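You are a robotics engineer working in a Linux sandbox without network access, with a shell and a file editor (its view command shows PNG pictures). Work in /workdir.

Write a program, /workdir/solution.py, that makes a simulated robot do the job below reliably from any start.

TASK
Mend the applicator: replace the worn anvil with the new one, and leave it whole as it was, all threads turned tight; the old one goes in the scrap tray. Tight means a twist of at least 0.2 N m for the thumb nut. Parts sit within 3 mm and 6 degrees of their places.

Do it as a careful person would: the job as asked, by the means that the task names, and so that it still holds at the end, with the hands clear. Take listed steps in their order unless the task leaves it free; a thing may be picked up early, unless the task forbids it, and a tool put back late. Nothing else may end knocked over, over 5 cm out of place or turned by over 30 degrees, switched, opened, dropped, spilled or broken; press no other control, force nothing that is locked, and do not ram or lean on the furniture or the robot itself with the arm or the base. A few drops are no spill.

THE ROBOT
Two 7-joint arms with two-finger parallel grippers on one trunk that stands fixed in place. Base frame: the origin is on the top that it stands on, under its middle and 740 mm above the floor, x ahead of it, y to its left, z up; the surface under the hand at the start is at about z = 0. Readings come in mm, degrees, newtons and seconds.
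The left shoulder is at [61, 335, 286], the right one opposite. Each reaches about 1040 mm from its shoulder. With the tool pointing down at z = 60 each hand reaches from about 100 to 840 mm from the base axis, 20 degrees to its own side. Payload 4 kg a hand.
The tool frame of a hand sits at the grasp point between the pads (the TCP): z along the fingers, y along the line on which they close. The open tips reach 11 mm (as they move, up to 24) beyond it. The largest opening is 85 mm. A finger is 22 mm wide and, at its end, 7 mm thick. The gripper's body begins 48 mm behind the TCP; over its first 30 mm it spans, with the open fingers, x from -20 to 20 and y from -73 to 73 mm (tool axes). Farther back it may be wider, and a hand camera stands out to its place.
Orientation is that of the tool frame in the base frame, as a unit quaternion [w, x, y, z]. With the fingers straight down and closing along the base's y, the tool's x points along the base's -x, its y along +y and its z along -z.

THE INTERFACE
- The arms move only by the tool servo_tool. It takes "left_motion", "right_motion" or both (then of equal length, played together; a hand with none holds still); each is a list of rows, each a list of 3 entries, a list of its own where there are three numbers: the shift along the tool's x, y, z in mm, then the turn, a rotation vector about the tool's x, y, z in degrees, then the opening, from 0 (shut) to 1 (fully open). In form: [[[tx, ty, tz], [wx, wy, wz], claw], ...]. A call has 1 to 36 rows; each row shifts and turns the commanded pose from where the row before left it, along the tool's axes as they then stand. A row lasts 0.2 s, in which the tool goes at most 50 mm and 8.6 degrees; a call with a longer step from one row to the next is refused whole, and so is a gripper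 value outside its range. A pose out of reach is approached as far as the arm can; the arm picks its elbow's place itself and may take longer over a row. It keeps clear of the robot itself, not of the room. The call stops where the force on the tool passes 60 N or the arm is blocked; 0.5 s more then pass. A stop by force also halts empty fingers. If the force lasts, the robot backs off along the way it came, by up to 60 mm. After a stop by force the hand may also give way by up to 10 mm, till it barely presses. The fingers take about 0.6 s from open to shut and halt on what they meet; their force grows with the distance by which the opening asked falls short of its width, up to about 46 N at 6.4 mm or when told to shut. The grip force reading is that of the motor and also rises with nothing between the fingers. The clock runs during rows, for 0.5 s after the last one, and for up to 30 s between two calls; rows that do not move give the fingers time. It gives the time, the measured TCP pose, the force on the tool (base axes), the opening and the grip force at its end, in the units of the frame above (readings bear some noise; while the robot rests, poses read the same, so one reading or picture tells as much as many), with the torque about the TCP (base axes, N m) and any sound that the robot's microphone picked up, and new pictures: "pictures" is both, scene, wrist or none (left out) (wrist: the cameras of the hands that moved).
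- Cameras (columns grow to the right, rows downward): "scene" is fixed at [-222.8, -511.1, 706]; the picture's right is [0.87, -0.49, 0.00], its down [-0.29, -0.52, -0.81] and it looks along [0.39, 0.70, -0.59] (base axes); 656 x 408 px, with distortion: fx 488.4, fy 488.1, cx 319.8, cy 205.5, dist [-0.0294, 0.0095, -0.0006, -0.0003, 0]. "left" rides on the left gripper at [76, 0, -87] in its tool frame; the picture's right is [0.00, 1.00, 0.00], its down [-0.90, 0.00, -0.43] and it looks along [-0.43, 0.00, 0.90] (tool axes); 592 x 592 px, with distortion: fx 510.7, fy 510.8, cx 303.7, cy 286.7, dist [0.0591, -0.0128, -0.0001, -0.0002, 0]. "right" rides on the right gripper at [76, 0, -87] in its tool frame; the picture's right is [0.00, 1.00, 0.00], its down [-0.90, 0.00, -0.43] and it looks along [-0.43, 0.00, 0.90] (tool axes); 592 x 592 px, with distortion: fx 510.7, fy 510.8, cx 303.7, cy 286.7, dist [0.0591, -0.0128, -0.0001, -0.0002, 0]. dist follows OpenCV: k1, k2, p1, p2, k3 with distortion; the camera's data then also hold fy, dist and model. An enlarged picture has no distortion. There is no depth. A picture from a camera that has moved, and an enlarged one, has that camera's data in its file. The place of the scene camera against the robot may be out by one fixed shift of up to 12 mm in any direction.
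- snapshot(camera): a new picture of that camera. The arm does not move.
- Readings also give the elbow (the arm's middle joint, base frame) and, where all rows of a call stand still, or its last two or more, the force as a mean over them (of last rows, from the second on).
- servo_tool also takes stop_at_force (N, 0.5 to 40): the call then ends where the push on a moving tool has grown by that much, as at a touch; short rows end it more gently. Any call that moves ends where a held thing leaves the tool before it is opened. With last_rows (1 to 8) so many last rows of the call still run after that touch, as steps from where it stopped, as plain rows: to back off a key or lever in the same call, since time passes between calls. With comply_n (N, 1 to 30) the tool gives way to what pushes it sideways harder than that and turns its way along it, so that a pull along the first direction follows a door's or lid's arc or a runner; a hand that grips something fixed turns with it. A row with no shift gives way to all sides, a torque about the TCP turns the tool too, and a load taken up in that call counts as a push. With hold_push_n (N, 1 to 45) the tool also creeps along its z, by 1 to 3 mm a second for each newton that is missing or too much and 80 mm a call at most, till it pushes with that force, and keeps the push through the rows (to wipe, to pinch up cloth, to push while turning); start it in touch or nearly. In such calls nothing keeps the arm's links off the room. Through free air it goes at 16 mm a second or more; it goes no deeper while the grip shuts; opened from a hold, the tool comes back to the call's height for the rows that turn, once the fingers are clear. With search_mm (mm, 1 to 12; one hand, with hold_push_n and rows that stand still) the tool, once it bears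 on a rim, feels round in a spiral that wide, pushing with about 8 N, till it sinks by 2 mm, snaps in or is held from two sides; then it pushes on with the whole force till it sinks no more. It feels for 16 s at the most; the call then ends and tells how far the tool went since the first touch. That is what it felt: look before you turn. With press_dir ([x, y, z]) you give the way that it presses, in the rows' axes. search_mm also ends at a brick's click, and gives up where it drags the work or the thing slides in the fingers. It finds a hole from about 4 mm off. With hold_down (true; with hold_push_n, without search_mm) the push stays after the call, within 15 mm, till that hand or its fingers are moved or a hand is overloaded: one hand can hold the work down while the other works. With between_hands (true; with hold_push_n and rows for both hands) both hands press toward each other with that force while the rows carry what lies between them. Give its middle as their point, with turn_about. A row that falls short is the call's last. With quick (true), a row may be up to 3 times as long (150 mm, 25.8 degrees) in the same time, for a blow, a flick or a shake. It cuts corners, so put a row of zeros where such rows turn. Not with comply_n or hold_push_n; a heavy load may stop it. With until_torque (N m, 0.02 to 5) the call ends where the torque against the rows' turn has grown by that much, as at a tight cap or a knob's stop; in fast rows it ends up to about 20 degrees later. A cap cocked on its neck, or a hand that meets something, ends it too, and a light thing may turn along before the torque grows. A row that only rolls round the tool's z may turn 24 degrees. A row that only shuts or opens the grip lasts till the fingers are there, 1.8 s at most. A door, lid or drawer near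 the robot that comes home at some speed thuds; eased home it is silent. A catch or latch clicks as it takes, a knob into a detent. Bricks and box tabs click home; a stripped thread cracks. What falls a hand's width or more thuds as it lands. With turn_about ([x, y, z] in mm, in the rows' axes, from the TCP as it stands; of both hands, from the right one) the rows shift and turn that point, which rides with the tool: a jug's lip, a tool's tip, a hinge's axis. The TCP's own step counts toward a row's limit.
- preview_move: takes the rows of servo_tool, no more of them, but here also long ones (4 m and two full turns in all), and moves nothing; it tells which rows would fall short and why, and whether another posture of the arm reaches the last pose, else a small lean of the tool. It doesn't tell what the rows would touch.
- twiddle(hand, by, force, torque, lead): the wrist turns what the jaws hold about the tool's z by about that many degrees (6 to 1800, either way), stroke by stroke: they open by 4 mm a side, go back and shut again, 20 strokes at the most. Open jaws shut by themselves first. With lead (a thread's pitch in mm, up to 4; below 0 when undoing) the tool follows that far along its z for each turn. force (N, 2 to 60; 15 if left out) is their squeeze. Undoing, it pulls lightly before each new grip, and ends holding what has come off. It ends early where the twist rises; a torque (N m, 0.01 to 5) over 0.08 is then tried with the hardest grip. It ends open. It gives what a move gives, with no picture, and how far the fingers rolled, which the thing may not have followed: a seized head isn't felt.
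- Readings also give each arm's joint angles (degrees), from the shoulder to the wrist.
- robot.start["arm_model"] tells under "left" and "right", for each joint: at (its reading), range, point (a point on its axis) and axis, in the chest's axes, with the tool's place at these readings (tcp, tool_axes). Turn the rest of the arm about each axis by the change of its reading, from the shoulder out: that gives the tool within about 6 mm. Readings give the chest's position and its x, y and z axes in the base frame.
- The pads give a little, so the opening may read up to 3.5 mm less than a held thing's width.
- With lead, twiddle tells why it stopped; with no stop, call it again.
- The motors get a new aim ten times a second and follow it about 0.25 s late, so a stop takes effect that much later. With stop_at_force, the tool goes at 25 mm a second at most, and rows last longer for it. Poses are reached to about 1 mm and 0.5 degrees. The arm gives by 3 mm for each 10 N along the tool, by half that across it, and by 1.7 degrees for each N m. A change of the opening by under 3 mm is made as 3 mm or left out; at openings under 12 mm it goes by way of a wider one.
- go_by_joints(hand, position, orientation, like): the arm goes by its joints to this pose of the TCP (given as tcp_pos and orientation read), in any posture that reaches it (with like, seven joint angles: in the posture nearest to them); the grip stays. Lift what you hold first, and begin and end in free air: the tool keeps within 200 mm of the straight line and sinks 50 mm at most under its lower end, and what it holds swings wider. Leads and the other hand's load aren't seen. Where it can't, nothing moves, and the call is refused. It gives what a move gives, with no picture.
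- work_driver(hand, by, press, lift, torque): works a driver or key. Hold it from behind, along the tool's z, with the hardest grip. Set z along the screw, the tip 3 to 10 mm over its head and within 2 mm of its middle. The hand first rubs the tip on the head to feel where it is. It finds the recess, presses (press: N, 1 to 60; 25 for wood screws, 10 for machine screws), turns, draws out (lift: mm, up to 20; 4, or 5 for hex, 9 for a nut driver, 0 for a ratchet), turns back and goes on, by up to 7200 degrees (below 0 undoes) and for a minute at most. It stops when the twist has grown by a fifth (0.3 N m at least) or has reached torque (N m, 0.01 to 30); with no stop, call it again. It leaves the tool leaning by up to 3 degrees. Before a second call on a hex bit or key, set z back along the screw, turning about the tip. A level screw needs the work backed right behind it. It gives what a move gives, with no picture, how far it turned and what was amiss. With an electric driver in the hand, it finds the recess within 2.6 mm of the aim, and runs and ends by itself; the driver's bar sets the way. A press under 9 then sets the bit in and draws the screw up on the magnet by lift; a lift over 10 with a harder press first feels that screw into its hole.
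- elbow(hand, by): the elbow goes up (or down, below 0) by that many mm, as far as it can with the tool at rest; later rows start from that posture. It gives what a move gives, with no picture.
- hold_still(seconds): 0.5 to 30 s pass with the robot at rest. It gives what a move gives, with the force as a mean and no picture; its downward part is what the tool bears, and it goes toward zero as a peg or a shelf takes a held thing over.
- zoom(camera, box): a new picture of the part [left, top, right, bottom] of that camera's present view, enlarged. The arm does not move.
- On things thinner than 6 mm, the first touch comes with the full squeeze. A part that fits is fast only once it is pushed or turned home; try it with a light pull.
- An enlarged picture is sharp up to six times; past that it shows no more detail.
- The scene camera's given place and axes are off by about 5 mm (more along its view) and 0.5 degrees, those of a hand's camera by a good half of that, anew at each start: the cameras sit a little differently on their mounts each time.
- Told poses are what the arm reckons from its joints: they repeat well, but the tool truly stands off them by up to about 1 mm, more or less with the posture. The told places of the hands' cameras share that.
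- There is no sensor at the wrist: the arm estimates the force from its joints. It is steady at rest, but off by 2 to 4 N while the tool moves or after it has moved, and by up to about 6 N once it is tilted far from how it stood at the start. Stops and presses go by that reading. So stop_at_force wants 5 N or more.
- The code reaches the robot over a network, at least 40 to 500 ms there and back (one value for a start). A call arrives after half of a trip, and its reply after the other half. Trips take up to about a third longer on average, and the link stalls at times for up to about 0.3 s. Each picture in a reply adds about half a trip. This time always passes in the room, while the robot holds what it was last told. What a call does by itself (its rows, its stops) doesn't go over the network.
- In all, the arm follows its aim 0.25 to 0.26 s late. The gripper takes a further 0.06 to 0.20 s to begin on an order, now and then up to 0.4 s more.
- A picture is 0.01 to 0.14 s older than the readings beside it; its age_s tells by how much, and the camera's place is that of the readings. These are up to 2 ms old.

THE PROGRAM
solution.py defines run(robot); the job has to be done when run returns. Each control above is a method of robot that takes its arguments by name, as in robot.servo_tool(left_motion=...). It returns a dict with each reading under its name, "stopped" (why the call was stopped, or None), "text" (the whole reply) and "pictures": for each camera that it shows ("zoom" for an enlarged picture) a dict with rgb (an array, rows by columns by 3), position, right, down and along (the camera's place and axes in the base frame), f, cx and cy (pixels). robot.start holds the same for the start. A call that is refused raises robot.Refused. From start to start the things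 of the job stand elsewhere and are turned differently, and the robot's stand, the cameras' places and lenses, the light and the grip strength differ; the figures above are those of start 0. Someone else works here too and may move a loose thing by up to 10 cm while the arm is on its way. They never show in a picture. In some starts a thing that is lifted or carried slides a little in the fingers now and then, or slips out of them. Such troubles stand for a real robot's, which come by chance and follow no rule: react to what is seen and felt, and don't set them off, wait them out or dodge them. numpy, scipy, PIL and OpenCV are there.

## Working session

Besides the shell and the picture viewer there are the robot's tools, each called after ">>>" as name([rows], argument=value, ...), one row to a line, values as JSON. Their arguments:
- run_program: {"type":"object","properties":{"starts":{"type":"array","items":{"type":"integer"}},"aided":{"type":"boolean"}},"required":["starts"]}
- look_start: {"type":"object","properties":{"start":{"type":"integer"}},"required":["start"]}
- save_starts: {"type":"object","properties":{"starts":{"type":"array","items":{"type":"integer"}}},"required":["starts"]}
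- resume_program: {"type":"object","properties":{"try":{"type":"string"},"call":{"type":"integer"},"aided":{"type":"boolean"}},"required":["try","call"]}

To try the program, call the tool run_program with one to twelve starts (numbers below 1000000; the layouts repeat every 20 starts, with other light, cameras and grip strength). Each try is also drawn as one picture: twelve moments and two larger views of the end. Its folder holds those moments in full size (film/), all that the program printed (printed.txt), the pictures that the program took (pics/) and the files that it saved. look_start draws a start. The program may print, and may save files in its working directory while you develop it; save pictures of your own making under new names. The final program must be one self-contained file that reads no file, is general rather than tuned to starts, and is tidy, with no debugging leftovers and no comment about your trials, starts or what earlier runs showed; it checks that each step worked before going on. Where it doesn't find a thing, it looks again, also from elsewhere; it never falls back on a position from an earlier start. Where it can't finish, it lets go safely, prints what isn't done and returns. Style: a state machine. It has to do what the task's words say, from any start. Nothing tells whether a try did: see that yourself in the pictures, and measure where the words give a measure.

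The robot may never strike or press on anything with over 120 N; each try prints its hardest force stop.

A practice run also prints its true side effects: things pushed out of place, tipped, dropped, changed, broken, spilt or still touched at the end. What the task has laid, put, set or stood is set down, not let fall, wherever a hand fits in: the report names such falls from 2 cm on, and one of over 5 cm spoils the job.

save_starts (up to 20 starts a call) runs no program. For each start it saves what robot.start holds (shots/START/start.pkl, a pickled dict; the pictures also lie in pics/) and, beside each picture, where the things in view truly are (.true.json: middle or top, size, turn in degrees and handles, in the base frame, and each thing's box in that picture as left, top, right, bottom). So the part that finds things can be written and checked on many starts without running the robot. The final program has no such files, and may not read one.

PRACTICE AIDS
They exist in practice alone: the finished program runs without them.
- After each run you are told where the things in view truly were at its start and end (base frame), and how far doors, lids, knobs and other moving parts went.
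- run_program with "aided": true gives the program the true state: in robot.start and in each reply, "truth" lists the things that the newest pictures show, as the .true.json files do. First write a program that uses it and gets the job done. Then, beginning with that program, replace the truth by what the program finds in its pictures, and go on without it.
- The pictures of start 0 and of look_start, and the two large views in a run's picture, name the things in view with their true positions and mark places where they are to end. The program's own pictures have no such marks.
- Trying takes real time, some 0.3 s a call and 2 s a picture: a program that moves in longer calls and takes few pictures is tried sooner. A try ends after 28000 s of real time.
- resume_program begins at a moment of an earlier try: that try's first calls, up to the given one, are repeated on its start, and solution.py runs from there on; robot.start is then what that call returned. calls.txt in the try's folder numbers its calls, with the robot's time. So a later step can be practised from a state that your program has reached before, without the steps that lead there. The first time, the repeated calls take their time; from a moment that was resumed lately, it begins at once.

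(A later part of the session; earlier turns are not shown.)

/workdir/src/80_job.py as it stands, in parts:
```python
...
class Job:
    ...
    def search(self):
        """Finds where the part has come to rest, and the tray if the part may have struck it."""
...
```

>>> run_program(starts=[200,201,202,203,204,205,206,207,208,209,210,211])

```text
start 200: the program ran to its end; ended at 1120 s after 589 calls; force stops 0; side effects: none; picture: runs/029_start200/film.png
truly, at the start (base frame, mm): new anvil middle [56.0, 75.0, 22.0], turned -68.0 degrees; anvil keeper middle [168.0, 200.0, 45.0], turned -90.0 degrees; terminal guide middle [168.0, 200.0, 54.0], turned -90.0 degrees; applicator ram middle [197.0, 200.0, 92.0], turned -90.0 degrees; thumb nut middle [168.0, 254.0, 68.0], turned -90.0 degrees; thumb nut middle [168.0, 146.0, 68.0], turned -90.0 degrees; worn anvil middle [168.0, 200.0, 50.0], turned -90.0 degrees; scrap tray top [170.0, -120.0, 6.0], turned -90.0 degrees; leaflet middle [485.0, 89.0, 133.0], turned -81.0 degrees; applicator frame middle [190.0, 200.0, 53.0], turned -90.0 degrees
truly, at the end (base frame, mm): new anvil middle [168.0, 200.0, 50.0], turned 90.0 degrees; anvil keeper middle [168.0, 200.0, 45.0], turned -90.0 degrees; terminal guide middle [168.0, 199.0, 54.0], turned -90.0 degrees; applicator ram middle [197.0, 200.0, 92.0], turned -90.0 degrees; thumb nut middle [168.0, 254.0, 68.0], turned -49.0 degrees; thumb nut middle [168.0, 146.0, 68.0], turned -95.0 degrees; worn anvil middle [171.0, -121.0, 28.0], turned 90.0 degrees; scrap tray top [170.0, -120.0, 6.0], turned -90.0 degrees; applicator frame middle [190.0, 200.0, 53.0], turned -90.0 degrees; scrap tray middle [170.0, -120.0, 20.0],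 turned -90.0 degrees; leaflet middle [485.0, 89.0, 133.0], turned -81.0 degrees
Done: the new anvil is in, both nuts are tight and the worn anvil is in the scrap tray.

start 201: the program ran to its end; ended at 1189 s after 597 calls; force stops 0; side effects: none; picture: runs/029_start201/film.png
truly, at the start (base frame, mm): new anvil middle [193.0, 40.0, 22.0], turned -22.0 degrees; anvil keeper middle [168.0, 200.0, 45.0], turned -90.0 degrees; terminal guide middle [168.0, 200.0, 54.0], turned -90.0 degrees; applicator ram middle [197.0, 200.0, 92.0], turned -90.0 degrees; thumb nut middle [168.0, 254.0, 68.0], turned -90.0 degrees; thumb nut middle [168.0, 146.0, 68.0], turned -90.0 degrees; worn anvil middle [168.0, 200.0, 50.0], turned -90.0 degrees; scrap tray top [170.0, -120.0, 6.0], turned -90.0 degrees; leaflet middle [449.0, 239.0, 133.0], turned -103.0 degrees; scrap tray middle [170.0, -120.0, 20.0], turned -90.0 degrees; applicator frame middle [190.0, 200.0, 53.0], turned -90.0 degrees
truly, at the end (base frame, mm): new anvil middle [168.0, 200.0, 50.0], turned 90.0 degrees; anvil keeper middle [168.0, 200.0, 45.0], turned -91.0 degrees; terminal guide middle [169.0, 200.0, 54.0], turned -90.0 degrees; applicator ram middle [198.0, 200.0, 92.0], turned -90.0 degrees; thumb nut middle [168.0, 254.0, 68.0], turned -44.0 degrees; thumb nut middle [168.0, 146.0, 68.0], turned -94.0 degrees; worn anvil middle [169.0, -120.0, 28.0], turned 90.0 degrees; scrap tray top [170.0, -120.0, 6.0], turned -90.0 degrees; applicator frame middle [190.0, 200.0, 53.0], turned -90.0 degrees; scrap tray middle [170.0, -120.0, 20.0], turned -90.0 degrees; leaflet middle [449.0, 239.0, 133.0], turned -103.0 degrees
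Done: the new anvil is in, both nuts are tight and the worn anvil is in the scrap tray.

start 202: the program ran to its end; ended at 1090 s after 586 calls; force stops 0; side effects: none; picture: runs/029_start202/film.png
truly, at the start (base frame, mm): new anvil middle [45.0, 119.0, 22.0], turned 90.0 degrees; anvil keeper middle [168.0, 200.0, 45.0], turned -90.0 degrees; terminal guide middle [168.0, 200.0, 54.0], turned -90.0 degrees; applicator ram middle [197.0, 200.0, 92.0], turned -90.0 degrees; thumb nut middle [168.0, 254.0, 68.0], turned -90.0 degrees; thumb nut middle [168.0, 146.0, 68.0], turned -90.0 degrees; worn anvil middle [168.0, 200.0, 50.0], turned -90.0 degrees; scrap tray top [170.0, -120.0, 6.0], turned -90.0 degrees; leaflet middle [457.0, 202.0, 133.0], turned -81.0 degrees; applicator frame middle [190.0, 200.0, 53.0], turned -90.0 degrees; scrap tray middle [170.0, -120.0, 20.0], turned -90.0 degrees
truly, at the end (base frame, mm): new anvil middle [168.0, 200.0, 50.0], turned 90.0 degrees; anvil keeper middle [168.0, 200.0, 45.0], turned -91.0 degrees; terminal guide middle [168.0, 200.0, 54.0], turned -90.0 degrees; applicator ram middle [197.0, 201.0, 92.0], turned -91.0 degrees; thumb nut middle [168.0, 254.0, 68.0], turned -44.0 degrees; thumb nut middle [168.0, 146.0, 68.0], turned -95.0 degrees; worn anvil middle [169.0, -120.0, 28.0], turned 90.0 degrees; scrap tray top [170.0, -120.0, 6.0], turned -90.0 degrees; applicator frame middle [190.0, 200.0, 53.0], turned -90.0 degrees; scrap tray middle [170.0, -120.0, 20.0], turned -90.0 degrees; leaflet middle [457.0, 202.0, 133.0], turned -81.0 degrees
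Done: the new anvil is in, both nuts are tight and the worn anvil is in the scrap tray.

start 203: the program ran to its end; ended at 1096 s after 624 calls; force stops 0; side effects: none; picture: runs/029_start203/film.png
truly, at the start (base frame, mm): new anvil middle [98.0, -27.0, 22.0], turned -104.0 degrees; anvil keeper middle [118.0, 150.0, 45.0], turned -90.0 degrees; terminal guide middle [118.0, 150.0, 54.0], turned -90.0 degrees; applicator ram middle [147.0, 150.0, 92.0], turned -90.0 degrees; thumb nut middle [118.0, 204.0, 68.0], turned -90.0 degrees; thumb nut middle [118.0, 96.0, 68.0], turned -90.0 degrees; worn anvil middle [118.0, 150.0, 50.0], turned -90.0 degrees; scrap tray top [120.0, -170.0, 6.0], turned -90.0 degrees; leaflet middle [348.0, 21.0, 133.0], turned -97.0 degrees; applicator frame middle [140.0, 150.0, 53.0], turned -90.0 degrees; scrap tray middle [120.0, -170.0, 20.0], turned -90.0 degrees
truly, at the end (base frame, mm): new anvil middle [118.0, 150.0, 50.0], turned 91.0 degrees; anvil keeper middle [118.0, 151.0, 45.0], turned -90.0 degrees; terminal guide middle [118.0, 150.0, 54.0], turned -90.0 degrees; applicator ram middle [147.0, 151.0, 92.0], turned -90.0 degrees; thumb nut middle [118.0, 204.0, 68.0], turned -100.0 degrees; thumb nut middle [118.0, 96.0, 68.0], turned -88.0 degrees; worn anvil middle [120.0, -145.0, 28.0], turned 150.0 degrees; scrap tray top [120.0, -170.0, 6.0], turned -90.0 degrees; leaflet middle [348.0, 21.0, 133.0], turned -97.0 degrees; applicator frame middle [140.0, 150.0, 53.0], turned -90.0 degrees; scrap tray middle [120.0, -170.0, 20.0], turned -90.0 degrees
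Done: the new anvil is in, both nuts are tight and the worn anvil is in the scrap tray.

start 204: the program ran to its end; ended at 942 s after 704 calls; force stops 0; side effects: none; picture: runs/029_start204/film.png
truly, at the start (base frame, mm): new anvil middle [122.0, 26.0, 22.0], turned -82.0 degrees; anvil keeper middle [168.0, 200.0, 45.0], turned -90.0 degrees; terminal guide middle [168.0, 200.0, 54.0], turned -90.0 degrees; applicator ram middle [197.0, 200.0, 92.0], turned -90.0 degrees; thumb nut middle [168.0, 254.0, 68.0], turned -90.0 degrees; thumb nut middle [168.0, 146.0, 68.0], turned -90.0 degrees; worn anvil middle [168.0, 200.0, 50.0], turned -90.0 degrees; scrap tray top [170.0, -120.0, 6.0], turned -90.0 degrees; leaflet middle [445.0, 296.0, 133.0], turned -95.0 degrees; applicator frame middle [190.0, 200.0, 53.0], turned -90.0 degrees; scrap tray middle [170.0, -120.0, 20.0], turned -90.0 degrees
truly, at the end (base frame, mm): new anvil middle [122.0, 26.0, 22.0], turned -82.0 degrees; anvil keeper middle [168.0, 200.0, 45.0], turned -90.0 degrees; terminal guide middle [168.0, 200.0, 54.0], turned -90.0 degrees; applicator ram middle [197.0, 200.0, 92.0], turned -90.0 degrees; thumb nut middle [168.0, 254.0, 68.0], turned -90.0 degrees; thumb nut middle [168.0, 146.0, 68.0], turned -90.0 degrees; worn anvil middle [168.0, 200.0, 50.0], turned -90.0 degrees; scrap tray top [170.0, -120.0, 6.0], turned -90.0 degrees; applicator frame middle [190.0, 200.0, 53.0], turned -90.0 degrees; scrap tray middle [170.0, -120.0, 20.0], turned -90.0 degrees; leaflet middle [445.0, 296.0, 133.0], turned -95.0 degrees
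survey: the camera could not be calibrated on the applicator
survey: the camera could not be calibrated on the applicator
survey: the camera could not be calibrated on the applicator
survey: the camera could not be calibrated on the applicator
survey: the camera could not be calibrated on the applicator
survey: the camera could not be calibrated on the applicator
survey: the applicator or its leaflet is not to be seen
survey: the camera could not be calibrated on the applicator
survey: the camera could not be calibrated on the applicator
survey: the camera could not be calibrated on the applicator
survey: the camera could not be calibrated on the applicator
survey: the applicator or its leaflet is not to be seen
survey: the camera could not be calibrated on the applicator
survey: the camera could not be calibrated on the applicator
survey: the camera could not be calibrated on the applicator
survey: the camera could not be calibrated on the applicator
survey: the camera could not be calibrated on the applicator
survey: the camera could not be calibrated on the applicator
survey: the camera could not be calibrated on the applicator
survey: the camera could not be calibrated on the applicator
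survey: the camera could not be calibrated on the applicator
Not done: the worn anvil is not in the scrap tray; the new anvil is not fitted; the keeper is not fitted; the guide is not fitted; the far nut is not fitted; the near nut is not fitted; the ram is not fitted.

start 205: the program ran to its end; ended at 1078 s after 618 calls; force stops 0; side effects: none; picture: runs/029_start205/film.png
truly, at the start (base frame, mm): new anvil middle [12.0, 255.0, 22.0], turned -69.0 degrees; anvil keeper middle [168.0, 200.0, 45.0], turned -90.0 degrees; terminal guide middle [168.0, 200.0, 54.0], turned -90.0 degrees; applicator ram middle [197.0, 200.0, 92.0], turned -90.0 degrees; thumb nut middle [168.0, 254.0, 68.0], turned -90.0 degrees; thumb nut middle [168.0, 146.0, 68.0], turned -90.0 degrees; worn anvil middle [168.0, 200.0, 50.0], turned -90.0 degrees; scrap tray top [170.0, -120.0, 6.0], turned -90.0 degrees; leaflet middle [436.0, 186.0, 133.0], turned -101.0 degrees; applicator frame middle [190.0, 200.0, 53.0], turned -90.0 degrees; scrap tray middle [170.0, -120.0, 20.0], turned -90.0 degrees
truly, at the end (base frame, mm): new anvil middle [168.0, 200.0, 50.0], turned -90.0 degrees; anvil keeper middle [168.0, 200.0, 45.0], turned -90.0 degrees; terminal guide middle [168.0, 199.0, 54.0], turned -90.0 degrees; applicator ram middle [197.0, 200.0, 92.0], turned -90.0 degrees; thumb nut middle [168.0, 254.0, 68.0], turned -42.0 degrees; thumb nut middle [168.0, 146.0, 68.0], turned -92.0 degrees; worn anvil middle [172.0, -121.0, 28.0], turned 90.0 degrees; scrap tray top [170.0, -120.0, 6.0], turned -90.0 degrees; applicator frame middle [190.0, 200.0, 53.0], turned -90.0 degrees; leaflet middle [436.0, 186.0, 133.0], turned -101.0 degrees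; scrap tray middle [170.0, -120.0, 20.0], turned -90.0 degrees
Done: the new anvil is in, both nuts are tight and the worn anvil is in the scrap tray.

start 206: the program ran to its end; ended at 1043 s after 616 calls; force stops 0; side effects: none; picture: runs/029_start206/film.png
truly, at the start (base frame, mm): new anvil middle [107.0, 6.0, 22.0], turned 17.0 degrees; anvil keeper middle [118.0, 150.0, 45.0], turned -90.0 degrees; terminal guide middle [118.0, 150.0, 54.0], turned -90.0 degrees; applicator ram middle [147.0, 150.0, 92.0], turned -90.0 degrees; thumb nut middle [118.0, 204.0, 68.0], turned -90.0 degrees; thumb nut middle [118.0, 96.0, 68.0], turned -90.0 degrees; worn anvil middle [118.0, 150.0, 50.0], turned -90.0 degrees; scrap tray top [120.0, -170.0, 6.0], turned -90.0 degrees; leaflet middle [444.0, 212.0, 133.0], turned -99.0 degrees
truly, at the end (base frame, mm): new anvil middle [118.0, 150.0, 50.0], turned 90.0 degrees; anvil keeper middle [117.0, 151.0, 45.0], turned -90.0 degrees; terminal guide middle [117.0, 150.0, 54.0], turned -90.0 degrees; applicator ram middle [147.0, 151.0, 92.0], turned -90.0 degrees; thumb nut middle [118.0, 204.0, 68.0], turned -98.0 degrees; thumb nut middle [118.0, 96.0, 68.0], turned -92.0 degrees; worn anvil middle [120.0, -145.0, 28.0], turned 150.0 degrees; scrap tray top [120.0, -170.0, 6.0], turned -90.0 degrees; applicator frame middle [140.0, 150.0, 53.0], turned -90.0 degrees; leaflet middle [444.0, 212.0, 133.0], turned -99.0 degrees; scrap tray middle [120.0, -170.0, 20.0], turned -90.0 degrees
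Done: the new anvil is in, both nuts are tight and the worn anvil is in the scrap tray.

start 207: the program ran to its end; ended at 1189 s after 671 calls; force stops 0; side effects: none; picture: runs/029_start207/film.png
truly, at the start (base frame, mm): new anvil middle [114.0, -34.0, 22.0], turned -109.0 degrees; terminal guide middle [68.0, 150.0, 54.0], turned -90.0 degrees; applicator ram middle [97.0, 150.0, 92.0], turned -90.0 degrees; thumb nut middle [68.0, 204.0, 68.0], turned -90.0 degrees; thumb nut middle [68.0, 96.0, 68.0], turned -90.0 degrees; worn anvil middle [68.0, 150.0, 50.0], turned -90.0 degrees; scrap tray top [70.0, -170.0, 6.0], turned -90.0 degrees; leaflet middle [331.0, 264.0, 133.0], turned -76.0 degrees; applicator frame middle [90.0, 150.0, 53.0], turned -90.0 degrees
truly, at the end (base frame, mm): new anvil middle [68.0, 150.0, 50.0], turned 90.0 degrees; anvil keeper middle [68.0, 150.0, 45.0], turned -90.0 degrees; terminal guide middle [67.0, 150.0, 54.0], turned -90.0 degrees; applicator ram middle [97.0, 150.0, 92.0], turned -90.0 degrees; thumb nut middle [68.0, 204.0, 68.0], turned -58.0 degrees; thumb nut middle [68.0, 96.0, 68.0], turned -56.0 degrees; worn anvil middle [71.0, -157.0, 28.0], turned 150.0 degrees; scrap tray top [70.0, -170.0, 6.0], turned -90.0 degrees; applicator frame middle [90.0, 150.0, 53.0], turned -90.0 degrees; leaflet middle [331.0, 264.0, 133.0], turned -76.0 degrees; scrap tray middle [70.0, -170.0, 20.0], turned -90.0 degrees
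Done: the new anvil is in, both nuts are tight and the worn anvil is in the scrap tray.

start 208: the program ran to its end; ended at 1125 s after 632 calls; force stops 0; side effects: none; picture: runs/029_start208/film.png
truly, at the start (base frame, mm): new anvil middle [88.0, 181.0, 22.0], turned -76.0 degrees; anvil keeper middle [168.0, 200.0, 45.0], turned -90.0 degrees; terminal guide middle [168.0, 200.0, 54.0], turned -90.0 degrees; applicator ram middle [197.0, 200.0, 92.0], turned -90.0 degrees; thumb nut middle [168.0, 254.0, 68.0], turned -90.0 degrees; thumb nut middle [168.0, 146.0, 68.0], turned -90.0 degrees; worn anvil middle [168.0, 200.0, 50.0], turned -90.0 degrees; scrap tray top [170.0, -120.0, 6.0], turned -90.0 degrees; leaflet middle [413.0, 109.0, 133.0], turned -94.0 degrees
truly, at the end (base frame, mm): new anvil middle [168.0, 200.0, 50.0], turned -89.0 degrees; anvil keeper middle [168.0, 201.0, 45.0], turned -90.0 degrees; terminal guide middle [168.0, 200.0, 54.0], turned -90.0 degrees; applicator ram middle [197.0, 201.0, 92.0], turned -91.0 degrees; thumb nut middle [168.0, 254.0, 68.0], turned -51.0 degrees; thumb nut middle [168.0, 146.0, 68.0], turned -96.0 degrees; worn anvil middle [170.0, -120.0, 28.0], turned 90.0 degrees; scrap tray top [170.0, -120.0, 6.0], turned -90.0 degrees; leaflet middle [413.0, 109.0, 133.0], turned -94.0 degrees; applicator frame middle [190.0, 200.0, 53.0], turned -90.0 degrees; scrap tray middle [170.0, -120.0, 20.0], turned -90.0 degrees
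lift: stopped in row 10 (right hand): the held thing left the tool; the commanded pose is now the measured one
Done: the new anvil is in, both nuts are tight and the worn anvil is in the scrap tray.

start 209: the program ran to its end; ended at 1379 s after 789 calls; force stops 0; side effects: none; picture: runs/029_start209/film.png
truly, at the start (base frame, mm): new anvil middle [62.0, 157.0, 22.0], turned -43.0 degrees; anvil keeper middle [168.0, 200.0, 45.0], turned -90.0 degrees; terminal guide middle [168.0, 200.0, 54.0], turned -90.0 degrees; applicator ram middle [197.0, 200.0, 92.0], turned -90.0 degrees; thumb nut middle [168.0, 254.0, 68.0], turned -90.0 degrees; thumb nut middle [168.0, 146.0, 68.0], turned -90.0 degrees; worn anvil middle [168.0, 200.0, 50.0], turned -90.0 degrees; scrap tray top [170.0, -120.0, 6.0], turned -90.0 degrees; leaflet middle [494.0, 332.0, 133.0], turned -98.0 degrees; applicator frame middle [190.0, 200.0, 53.0], turned -90.0 degrees
truly, at the end (base frame, mm): new anvil middle [169.0, 200.0, 50.0], turned 90.0 degrees; anvil keeper middle [168.0, 200.0, 45.0], turned -90.0 degrees; terminal guide middle [168.0, 199.0, 54.0], turned -90.0 degrees; applicator ram middle [198.0, 200.0, 92.0], turned -90.0 degrees; thumb nut middle [169.0, 253.0, 68.0], turned -41.0 degrees; thumb nut middle [168.0, 145.0, 68.0], turned -92.0 degrees; worn anvil middle [172.0, -122.0, 28.0], turned 90.0 degrees; scrap tray top [170.0, -120.0, 6.0], turned -90.0 degrees; applicator frame middle [191.0, 199.0, 53.0], turned -90.0 degrees; scrap tray middle [170.0, -120.0, 20.0], turned -90.0 degrees
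carry: stopped in row 4 (right hand): the held thing left the tool; the commanded pose is now the measured one
lift: the fingers closed to 0 mm on the worn anvil
recover: stopped in row 4 (right hand): the held thing left the tool; the commanded pose is now the measured one
lift: the worn anvil is held fast
recover: stopped in row 4 (right hand): the held thing left the tool; the commanded pose is now the measured one
lift: stopped in row 6 (right hand): the held thing left the tool; the commanded pose is now the measured one
lift: stopped in row 5 (right hand): the held thing left the tool; the commanded pose is now the measured one
Done: the new anvil is in, both nuts are tight and the worn anvil is in the scrap tray.

start 210: the program ran to its end; ended at 1014 s after 599 calls; force stops 0; side effects: none; picture: runs/029_start210/film.png
truly, at the start (base frame, mm): new anvil middle [10.0, 93.0, 22.0], turned -41.0 degrees; anvil keeper middle [118.0, 150.0, 45.0], turned -90.0 degrees; terminal guide middle [118.0, 150.0, 54.0], turned -90.0 degrees; applicator ram middle [147.0, 150.0, 92.0], turned -90.0 degrees; thumb nut middle [118.0, 204.0, 68.0], turned -90.0 degrees; thumb nut middle [118.0, 96.0, 68.0], turned -90.0 degrees; worn anvil middle [118.0, 150.0, 50.0], turned -90.0 degrees; scrap tray top [120.0, -170.0, 6.0], turned -90.0 degrees; leaflet middle [341.0, 279.0, 133.0], turned -93.0 degrees; applicator frame middle [140.0, 150.0, 53.0], turned -90.0 degrees
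truly, at the end (base frame, mm): new anvil middle [118.0, 150.0, 50.0], turned 90.0 degrees; anvil keeper middle [119.0, 150.0, 45.0], turned -90.0 degrees; terminal guide middle [118.0, 149.0, 54.0], turned -90.0 degrees; applicator ram middle [147.0, 150.0, 92.0], turned -90.0 degrees; thumb nut middle [118.0, 204.0, 68.0], turned -100.0 degrees; thumb nut middle [118.0, 96.0, 68.0], turned -91.0 degrees; worn anvil middle [120.0, -144.0, 28.0], turned 150.0 degrees; scrap tray top [120.0, -170.0, 6.0], turned -90.0 degrees; applicator frame middle [140.0, 150.0, 53.0], turned -90.0 degrees; leaflet middle [341.0, 279.0, 133.0], turned -93.0 degrees; scrap tray middle [120.0, -170.0, 20.0], turned -90.0 degrees
Done: the new anvil is in, both nuts are tight and the worn anvil is in the scrap tray.

start 211: the program ran to its end; ended at 987 s after 569 calls; force stops 0; side effects: none; picture: runs/029_start211/film.png
truly, at the start (base frame, mm): new anvil middle [73.0, 79.0, 22.0], turned -69.0 degrees; anvil keeper middle [168.0, 150.0, 45.0], turned -90.0 degrees; terminal guide middle [168.0, 150.0, 54.0], turned -90.0 degrees; applicator ram middle [197.0, 150.0, 92.0], turned -90.0 degrees; thumb nut middle [168.0, 96.0, 68.0], turned -90.0 degrees; worn anvil middle [168.0, 150.0, 50.0], turned -90.0 degrees; scrap tray top [170.0, -170.0, 6.0], turned -90.0 degrees; leaflet middle [393.0, 187.0, 133.0], turned -93.0 degrees; applicator frame middle [190.0, 150.0, 53.0], turned -90.0 degrees
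truly, at the end (base frame, mm): new anvil middle [168.0, 150.0, 50.0], turned 90.0 degrees; anvil keeper middle [168.0, 150.0, 45.0], turned -90.0 degrees; terminal guide middle [167.0, 150.0, 54.0], turned -90.0 degrees; applicator ram middle [197.0, 150.0, 92.0], turned -90.0 degrees; thumb nut middle [168.0, 204.0, 68.0], turned -94.0 degrees; thumb nut middle [168.0, 96.0, 68.0], turned -95.0 degrees; worn anvil middle [172.0, -157.0, 28.0], turned 120.0 degrees; scrap tray top [170.0, -170.0, 6.0], turned -90.0 degrees; applicator frame middle [190.0, 150.0, 53.0], turned -90.0 degrees; leaflet middle [393.0, 187.0, 133.0], turned -93.0 degrees; scrap tray middle [170.0, -170.0, 20.0], turned -90.0 degrees
Done: the new anvil is in, both nuts are tight and the worn anvil is in the scrap tray.
```

```bash
cd /workdir; ls runs/029_start204 runs/029_start204/pics | head -40; head -60 runs/029_start204/calls.txt | cut -c1-160; cat dev/zm.py; cat dev/rp.py
```

```text
runs/029_start204:
calls.txt
film
film.png
pics
printed.txt
solution.py

runs/029_start204/pics:
000_left.json
000_left.png
000_right.json
000_right.png
000_scene.json
000_scene.png
007_zoom.json
007_zoom.png
012_zoom.json
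012_zoom.png
015_zoom.json
015_zoom.png
020_zoom.json
020_zoom.png
023_zoom.json
023_zoom.png
027_zoom.json
027_zoom.png
032_zoom.json
032_zoom.png
038_zoom.json
038_zoom.png
040_zoom.json
040_zoom.png
045_zoom.json
045_zoom.png
050_zoom.json
050_zoom.png
053_zoom.json
053_zoom.png
058_zoom.json
1 1.2 s servo_tool
2 6.7 s go_by_joints
3 7.9 s servo_tool
4 8.0 s preview_move
5 10.6 s servo_tool
6 10.7 s zoom
7 10.9 s preview_move
8 14.1 s servo_tool
9 15.5 s servo_tool
10 15.6 s zoom
11 15.8 s preview_move
12 18.4 s servo_tool
13 18.5 s zoom
14 18.7 s preview_move
15 21.9 s servo_tool
16 23.1 s servo_tool
17 23.2 s zoom
18 27.3 s servo_tool
19 27.4 s zoom
20 28.9 s servo_tool
21 29.0 s preview_move
22 31.0 s servo_tool
23 31.1 s zoom
24 31.3 s preview_move
25 34.5 s servo_tool
26 35.7 s servo_tool
27 35.8 s zoom
28 36.0 s preview_move
29 39.2 s servo_tool
30 42.4 s servo_tool
31 43.4 s servo_tool
32 43.5 s zoom
33 44.9 s servo_tool
34 45.0 s zoom
35 46.7 s servo_tool
36 48.1 s preview_move
37 50.4 s servo_tool
38 50.5 s zoom
39 50.6 s preview_move
40 53.8 s servo_tool
41 55.2 s servo_tool
42 55.3 s zoom
43 55.5 s preview_move
44 58.1 s servo_tool
45 58.2 s zoom
46 58.4 s preview_move
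47 61.6 s servo_tool
48 62.8 s servo_tool
49 62.9 s zoom
50 67.0 s servo_tool
51 67.1 s zoom
52 68.6 s servo_tool
53 68.7 s preview_move
54 70.7 s servo_tool
55 70.8 s zoom
56 71.0 s preview_move
57 74.2 s servo_tool
58 75.4 s servo_tool
59 75.5 s zoom
60 75.7 s preview_move
"""montage of a clean run's pictures: python dev/zm.py 026_start139 95 105 ..."""
import sys,cv2,json,numpy as np
run=sys.argv[1]; ims=[]
for a in sys.argv[2:]:
    if '_' in a: run=a; continue
    f=f'/workdir/runs/{run}/pics/{int(a):03d}_zoom'; im=cv2.imread(f+'.png'); j=json.load(open(f+'.json'))
    im=cv2.resize((255*(im/255)**.7).astype(np.uint8)[::-1,::-1],(330,330),interpolation=cv2.INTER_AREA).copy(); cv2.putText(im,f'{a} {np.round(j["position"]).astype(int)}',(3,14),0,.45,(255,255,255),1,cv2.LINE_AA); ims.append(im)
ims+=[ims[0]*0]*(-len(ims)%4)
cv2.imwrite('/workdir/pics/m.png',np.vstack([np.hstack(ims[i:i+4]) for i in range(0,len(ims),4)]))
# replay helpers
import sys,os; sys.path.insert(0,'/workdir/dev')
from lib import *
G=load(); globals().update({k:v for k,v in G.items() if not k.startswith('__')})
def PP(t): return None if t is None else Pose(*t)
def state(run,call):
    f=[f for f in sorted(glob.glob(f'/workdir/runs/{run}/s[0-9]*.pkl'),key=lambda f:(f.split('/')[-1][:5],os.path.getmtime(f))) if int(f.split('/')[-1][1:5])<call][-1]; d=pickle.load(open(f,'rb'))
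    class A: pass
    a=A(); a.camera=Camera(); a.camera.error=PP(d['error']); a.camera.gain=d['gain']; a.mount=PP(d['mount']); a.aim=PP(d['aim']); a.opening=d['opening']; a.reaches=lambda p:True
    c=Cell(a); c.fixtures=[TRUNK]+[Body(G[n],PP(p)) for n,p in d['fixtures']]
    for b in c.fixtures:
        if b.shape is FRAME: c.frame=b
        if b.shape is TRAY: c.tray=b
        if b.shape is NEST: c.nest=b
    for n,(p,w,g) in d['parts'].items(): c.parts[n]=Part(n,PP(p),w); c.parts[n].grasp=g and Grasp(PP(g), *d.get('jaws', {}).get(n, (c.parts[n].kind.grasps[0].width, c.parts[n].kind.grasps[0].opening)))
    c.awaited={c.parts[n] for n in d.get('awaited', []) if n in c.parts}
    for n,m in d.get('more',{}).items(): c.parts[n].__dict__.update(m)
    c.held=d['held'] and c.parts[d['held']]; c.hold=PP(d['hold']); c.d=d
    if d['bare'] is not None:
        g=c.ground=Ground([]); n=GRID_SIZE.prod(); g.bare=np.unpackbits(d['bare'])[:n].reshape(GRID_SIZE)>0; g.bench=np.unpackbits(d['bench'])[:n].reshape(GRID_SIZE)
    return c
def pic(run,call,c,width=None):
    d=pickle.load(open(f'/workdir/runs/{run}/v{call:04d}.pkl','rb')); v=View({**d['pic'],'rgb':cv2.imdecode(d['jpg'],1)[...,::-1]},c.arm.camera); v.truth=d['truth']
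    c.arm.aim=v.told@c.arm.mount.inverse(); v.near_bodies=[Body(fingers_shape(round(width or d.get('width',85))),c.arm.aim)]
    if c.held: c.held.pose=c.arm.aim@c.hold; v.near_bodies.append(Body(c.held.shape,c.held.pose))
    return v
def calls(run): return [int(f[-8:-4]) for f in sorted(glob.glob(f'/workdir/runs/{run}/v*.pkl'))]
def raw(v,gamma=.75): return (255*(np.clip(v.raw[::-1,::-1,::-1],0,255)/255)**gamma).astype(np.uint8).copy()
def wire(v,bodies,near=True):
    im=raw(v)[::-1,::-1].copy(); g=np.stack(np.meshgrid(*map(np.arange,v.size)),-1).reshape(-1,2)
    dist,which,col,nrm=trace(list(bodies)+(v.near_bodies if near else []),v.pose.p,v.rays(g)); k=(which*50+np.round(nrm@[3,5,7]/3)).reshape(v.size[::-1])
    e=(k!=np.roll(k,1,0))|(k!=np.roll(k,1,1)); im[e]=(0,255,255); return im[::-1,::-1].copy()
def pstr(P): return f'{P.p} yaw {heading(P.R[:, 0]):.2f} tilt {np.degrees(P.R[:2, 2])}'
if __name__=='__main__':
    run=sys.argv[1]; ims=[]; L=[]
    for a in sys.argv[2:]:
        if '_' in a: run=a; continue
        n=int(a.rstrip('r')); c=state(run,n+ (1 if a.endswith('n') else 0)); v=pic(run,n,c); ims.append(raw(v) if a.endswith('r') else wire(v,c.bodies()[1:])); L.append(f'{run} {a}')
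    os.system('rm -f /workdir/pics/m.png'); montage(ims,min(len(ims),4),size=400 if len(ims)>3 else 500,labels=L)
```

```bash
cd /workdir; python dev/zm.py 029_start204 7 12 15 20 23 27 32 38 40 45 50 53; cat runs/029_start204/pics/027_zoom.json
```

```text
{"position": [315.8, 181.4, 317.1], "right": [-0.1563, -0.9877, -0.0007], "down": [-0.8911, 0.1408, 0.4313], "along": [-0.4259, 0.0681, -0.9023], "f": 785.5, "cx": 296.9, "cy": 296.9, "age_s": 0.114}
```

View /workdir/pics/m.png

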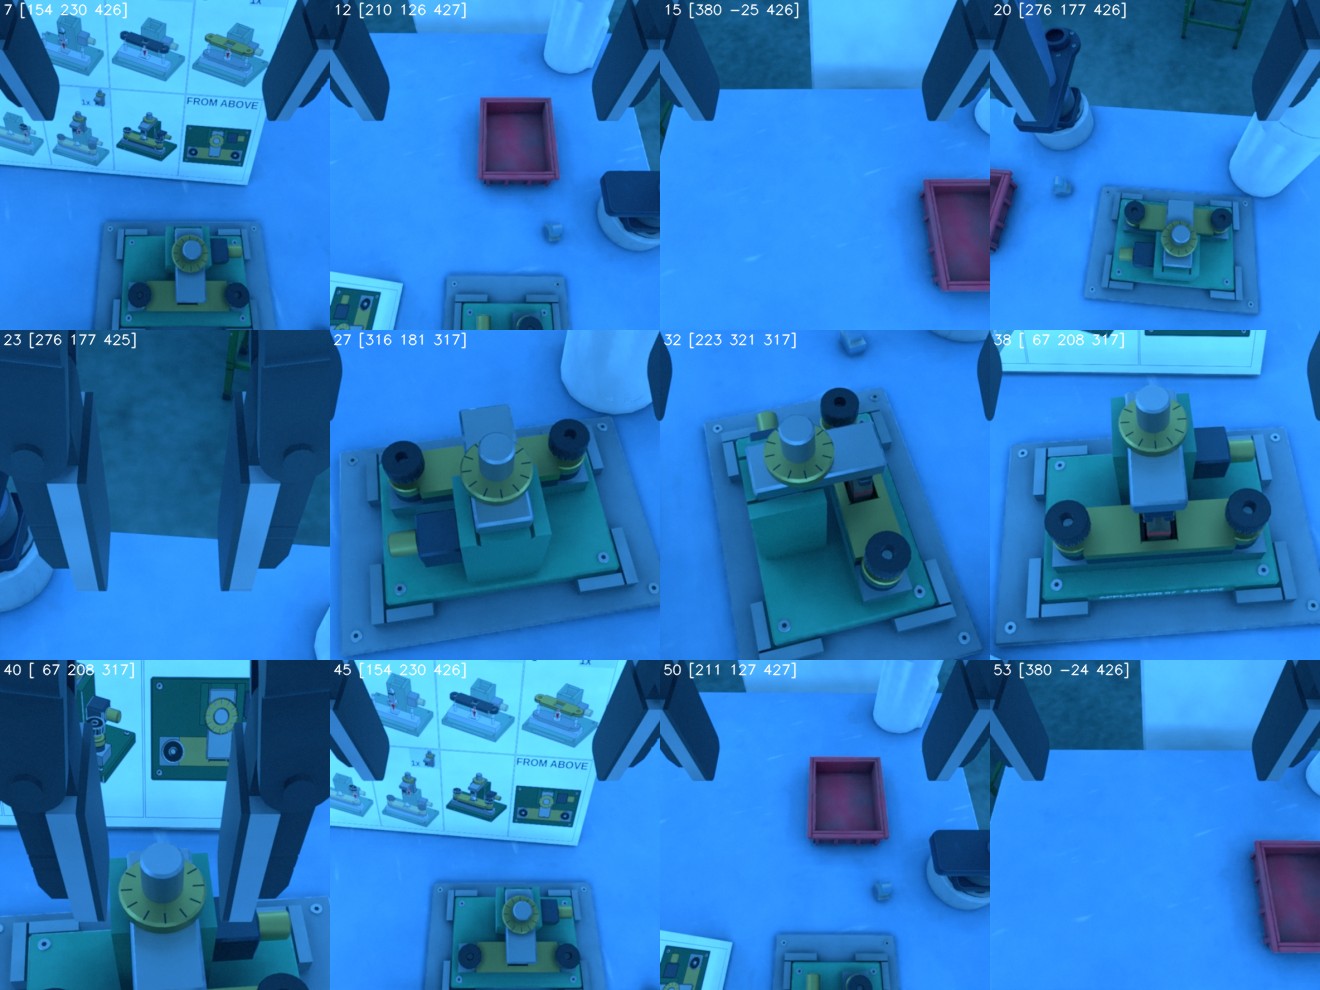

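```bash
cd /workdir; export OMP_NUM_THREADS=1; cat dev/lib.py; ls shots | wc -l; ls shots | head -5; ls runs | wc -l; cat > dev/k1.py <<'EOF'
import glob,cv2,numpy as np,re,os
seen={}
for f in sorted(glob.glob('/workdir/runs/*/pics/000_right.png'))+sorted(glob.glob('/workdir/shots/*/pics/*right.png')):
    s=int(re.search(r'(?:start|shots/)(\d+)',f)[1]); seen.setdefault(s,f)
rows=[]
for s,f in sorted(seen.items()):
    rgb=cv2.imread(f)[...,::-1].reshape(-1,3).astype(float)
    blue=(rgb[:,2]>1.2*rgb[:,0])&(rgb[:,2]>1.05*rgb[:,1])&(rgb[:,1]>40)
    m=np.median(rgb[blue],0) if blue.any() else np.zeros(3)
    rows.append((s,*m,blue.mean(),(rgb[blue][:,2]>=252).mean() if blue.any() else 0))
rows=np.array(rows); print(len(rows))
np.set_printoptions(suppress=True,linewidth=150,precision=2)
print('by blue'); print(rows[np.argsort(-rows[:,3])][:14])
print('by b/r'); print(rows[np.argsort(rows[:,3]/np.maximum(rows[:,1],1))][[0,1,2,3,4,5,-6,-5,-4,-3,-2,-1]])
print('dark'); print(rows[np.argsort(rows[:,2])][:6])
EOF
python dev/k1.py
```

```text
import glob,pickle,numpy as np,cv2,sys
np.set_printoptions(suppress=True,precision=2,linewidth=200)
def source(upto='99'): return '\n\n'.join(open(f).read() for f in sorted(glob.glob('/workdir/src/*.py')) if f.split('/')[-1][:2]<=upto)
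def load(upto='99'):
    G={}; exec(compile(source(upto),'sol','exec'),G); return G
def rd(n):
    f=n if n.endswith('.pkl') else glob.glob('/workdir/runs/'+n.split('/')[0]+('_start0/' if '_' not in n.split('/')[0] else '/')+n.split('/')[1]+'.pkl')[0]
    r=pickle.load(open(f,'rb')); pic=r['pictures'].get('zoom') or r['pictures'].get('right')
    if pic is not None and np.any(pic.get('dist',0)):
        K=np.array([[pic['f'],0,pic['cx']],[0,pic['f'],pic['cy']],[0,0,1]]); K2=K.copy(); K2[0,0]=K2[1,1]=pic['f']*1.02
        m=cv2.initUndistortRectifyMap(K,np.array(pic['dist'],float),None,K2,(592,592),cv2.CV_32FC1)
        pic={**pic,'rgb':cv2.remap(np.ascontiguousarray(pic['rgb']),*m,cv2.INTER_CUBIC,borderMode=cv2.BORDER_REPLICATE),'f':K2[0,0],'dist':0}
    return r,pic,r.get('last',r)
def tool(G,L):
    q=L['right_orientation']; return G['Pose'](L['right_tcp_pos'],G['Rotation'].from_quat([*q[1:],q[0]]).as_matrix())
def overlay(view,edges,k=1,gain=1.5):
    im=np.clip(view.raw[...,::-1]*gain,0,255).astype(np.uint8); im=cv2.resize(im,None,fx=k,fy=k,interpolation=cv2.INTER_CUBIC)
    for e in edges:
        g=np.maximum(.9,.22*e.scale)[:,None]*1.5; m=np.max(e.strengths*np.exp(-.5*(e.offsets/g)**2),1) if e.count else []
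        for p,s in zip(e.pixels,m):
            q=np.round(((p+.5)*k-.5)*16).astype(int); cv2.circle(im,tuple(map(int,q)),12,(0,255,255) if s>.4 else (255,0,255),-1,cv2.LINE_AA,4)
    return im[::-1,::-1].copy()
def montage(ims,cols,out='/workdir/pics/m.png',size=None,labels=None):
    if size: ims=[cv2.resize(i,(size,size),interpolation=cv2.INTER_AREA) for i in ims]
    if labels:
        for i,l in zip(ims,labels): cv2.putText(i,str(l),(3,14),0,.45,(255,255,255),1,cv2.LINE_AA)
    ims=list(ims)+[np.zeros_like(ims[0])]*(-len(ims)%cols)
    cv2.imwrite(out,np.vstack([np.hstack(ims[i:i+cols]) for i in range(0,len(ims),cols)]))
import functools
@functools.lru_cache(None)
def _mount(folder):
    from scipy.spatial.transform import Rotation as Ro
    ps,Rs=[],[]
    for f in sorted(glob.glob(folder+'/*.pkl'))[:30]:
        r,pic,L=rd(f)
        if pic is None or 'right_orientation' not in L: continue
        q=L['right_orientation']; R=Ro.from_quat([*q[1:],q[0]]).as_matrix()
        ps.append(R.T@(pic['position']-np.array(L['right_tcp_pos']))); Rs.append(R.T@np.c_[pic['right'],pic['down'],pic['along']])
    return np.mean(ps,0),Ro.from_matrix(np.array(Rs)).mean().as_matrix()
def mount(G,name):
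    s=name.split('/')[0]; return G['Pose'](*_mount('/workdir/runs/'+(s if '_' in s else '008_start0')))
20
0
1
10
11
12
166
145
by blue
[[204.    24.   117.   255.     0.85   0.73]
 [ 39.   110.   146.   193.     0.14   0.  ]
 [ 93.   100.   126.   154.     0.1    0.  ]
 [ 15.   107.   127.   150.     0.02   0.  ]
 [ 56.    86.   114.   149.     0.45   0.  ]
 [ 81.    97.   122.   143.     0.4    0.  ]
 [161.    93.   115.   140.     0.42   0.  ]
 [ 87.    90.   114.   140.     0.28   0.  ]
 [ 22.    81.   109.   140.     0.4    0.  ]
 [  7.    83.   106.   137.     0.38   0.  ]
 [121.    95.   117.   137.     0.45   0.  ]
 [169.    91.   114.   137.     0.56   0.  ]
 [207.    91.   115.   136.     0.29   0.  ]
 [211.    83.   107.   136.     0.32   0.  ]]
by b/r
[[ 83.     0.     0.     0.     0.     0.  ]
 [ 63.    39.    44.    48.     0.     0.  ]
 [ 71.    55.    66.    73.     0.23   0.  ]
 [118.    77.    89.   103.     0.52   0.  ]
 [170.    83.    98.   112.     0.49   0.  ]
 [ 73.    65.    79.    88.     0.04   0.  ]
 [ 25.    56.    75.    98.     0.33   0.  ]
 [ 39.   110.   146.   193.     0.14   0.  ]
 [208.    71.    95.   125.     0.18   0.  ]
 [162.    49.    67.    90.     0.2    0.  ]
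 [ 46.    69.    98.   131.     0.15   0.  ]
 [204.    24.   117.   255.     0.85   0.73]]
dark
[[ 83.     0.     0.     0.     0.     0.  ]
 [ 63.    39.    44.    48.     0.     0.  ]
 [139.    43.    54.    70.     0.03   0.  ]
 [ 28.    48.    59.    70.     0.13   0.  ]
 [ 59.    49.    59.    74.     0.04   0.  ]
 [133.    49.    61.    72.     0.04   0.  ]]
```

```bash
cd /workdir; python - <<'EOF'
import cv2,numpy as np
rows=[]
for run in ('029_start204','028_start164'):
    ims=[cv2.imread(f'/workdir/runs/{run}/pics/000_{c}.png') for c in ('scene','right','left')]
    rows.append(np.hstack([cv2.resize(i,(int(i.shape[1]*360/i.shape[0]),360),interpolation=cv2.INTER_AREA) for i in ims]))
    for c,i in zip(('scene','right','left'),ims): print(run,c,i.reshape(-1,3).mean(0)[::-1].round(1))
cv2.imwrite('/workdir/pics/m.png',np.vstack(rows))
EOF
```

```text
029_start204 scene [80.  81.8 84.8]
029_start204 right [ 25.2 109.4 204.8]
029_start204 left [ 91.4  95.6 102. ]
028_start164 scene [72.7 77.6 81.5]
028_start164 right [65.3 73.9 81.9]
028_start164 left [83.1 89.6 96.9]
```

View /workdir/pics/m.png

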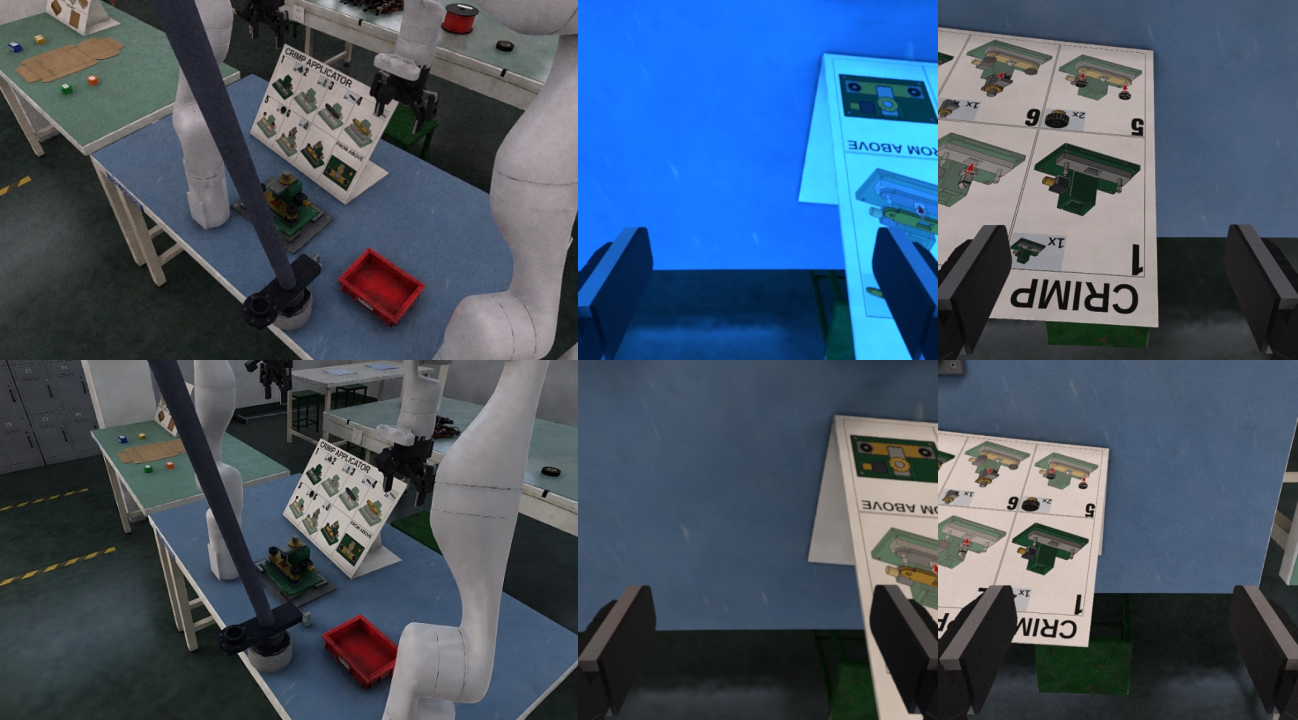

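```bash
cd /workdir; export OMP_NUM_THREADS=1; cat > dev/k2.py <<'EOF'
import glob,cv2,numpy as np,re
np.set_printoptions(suppress=True,linewidth=150,precision=2)
for cam in ('right','left','scene'):
    seen={}
    for f in sorted(glob.glob(f'/workdir/runs/*/pics/000_{cam}.png'))+sorted(glob.glob(f'/workdir/shots/*/pics/*{cam}.png')):
        seen.setdefault(int(re.search(r'(?:start|shots/)(\d+)',f)[1]),f)
    rows=[]
    for s,f in sorted(seen.items()):
        im=cv2.imread(f)[...,::-1].astype(float)
        m=(im[400:560,5:60] if cam!='scene' else im).reshape(-1,3).mean(0)
        rows.append((s,*m,np.log(m[0]/m[1]),np.log(m[2]/m[1]),(im>=252).any(2).mean()))
    rows=np.array(rows); d=np.hypot(*(rows[:,4:6]-np.median(rows[:,4:6],0)).T)
    print(cam,len(rows),'median',np.median(rows,0)[1:]); print(rows[np.argsort(-d)][:4]); print(' most clipped',rows[np.argsort(-rows[:,6])][:4][:,[0,6]].tolist())
EOF
python dev/k2.py; ls -d runs/*_start*4 | tr '\n' ' '; ls runs/025_start124/pics | head -24 | tr '\n' ' '
```

```text
right 145 median [32.92 33.16 33.32  0.02  0.    0.  ]
[[204.    11.76  55.48 117.1   -1.55   0.75   0.62]
 [125.    31.81  34.68  42.39  -0.09   0.2    0.  ]
 [ 25.    26.69  29.51  34.08  -0.1    0.14   0.  ]
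 [ 61.    38.88  44.81  48.65  -0.14   0.08   0.  ]]
 most clipped [[204.0, 0.615835007304602], [93.0, 0.26763091216216217], [39.0, 0.11059338476990505], [15.0, 0.09329916910153396]]
left 145 median [37.41 37.43 36.71  0.01 -0.02  0.  ]
[[ 54.    18.8   42.33  61.78  -0.81   0.38   0.01]
 [114.    25.    28.4   31.65  -0.13   0.11   0.  ]
 [113.    32.89  37.43  41.24  -0.13   0.1    0.  ]
 [ 39.    36.09  38.6   43.61  -0.07   0.12   0.  ]]
 most clipped [[93.0, 0.030782048940832724], [54.0, 0.005538371986851717], [126.0, 0.0006905131482834186], [169.0, 5.9920562454346236e-05]]
scene 145 median [80.15 83.   83.3  -0.04 -0.01  0.  ]
[[118.    90.7   83.09  75.61   0.09  -0.09   0.  ]
 [134.    78.51  92.36  99.96  -0.16   0.08   0.  ]
 [ 37.   100.28  93.94  85.02   0.07  -0.1    0.  ]
 [ 33.    72.01  66.72  66.51   0.08  -0.     0.  ]]
 most clipped [[90.0, 0.003994051889048302], [83.0, 0.0007323051171688187], [44.0, 0.0004371413199426112], [126.0, 0.00029890004782400767]]
runs/009_start24 runs/010_start34 runs/012_start14 runs/015_start44 runs/020_start54 runs/022_start64 runs/023_start84 runs/024_start114 runs/025_start124 runs/026_start134 runs/027_start174 runs/028_start164 runs/029_start204 000_left.json 000_left.png 000_right.json 000_right.png 000_scene.json 000_scene.png 007_zoom.json 007_zoom.png 012_zoom.json 012_zoom.png 015_zoom.json 015_zoom.png 020_zoom.json 020_zoom.png 023_zoom.json 023_zoom.png 027_zoom.json 027_zoom.png 032_zoom.json 032_zoom.png 038_zoom.json 038_zoom.png 040_zoom.json 040_zoom.png 
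```

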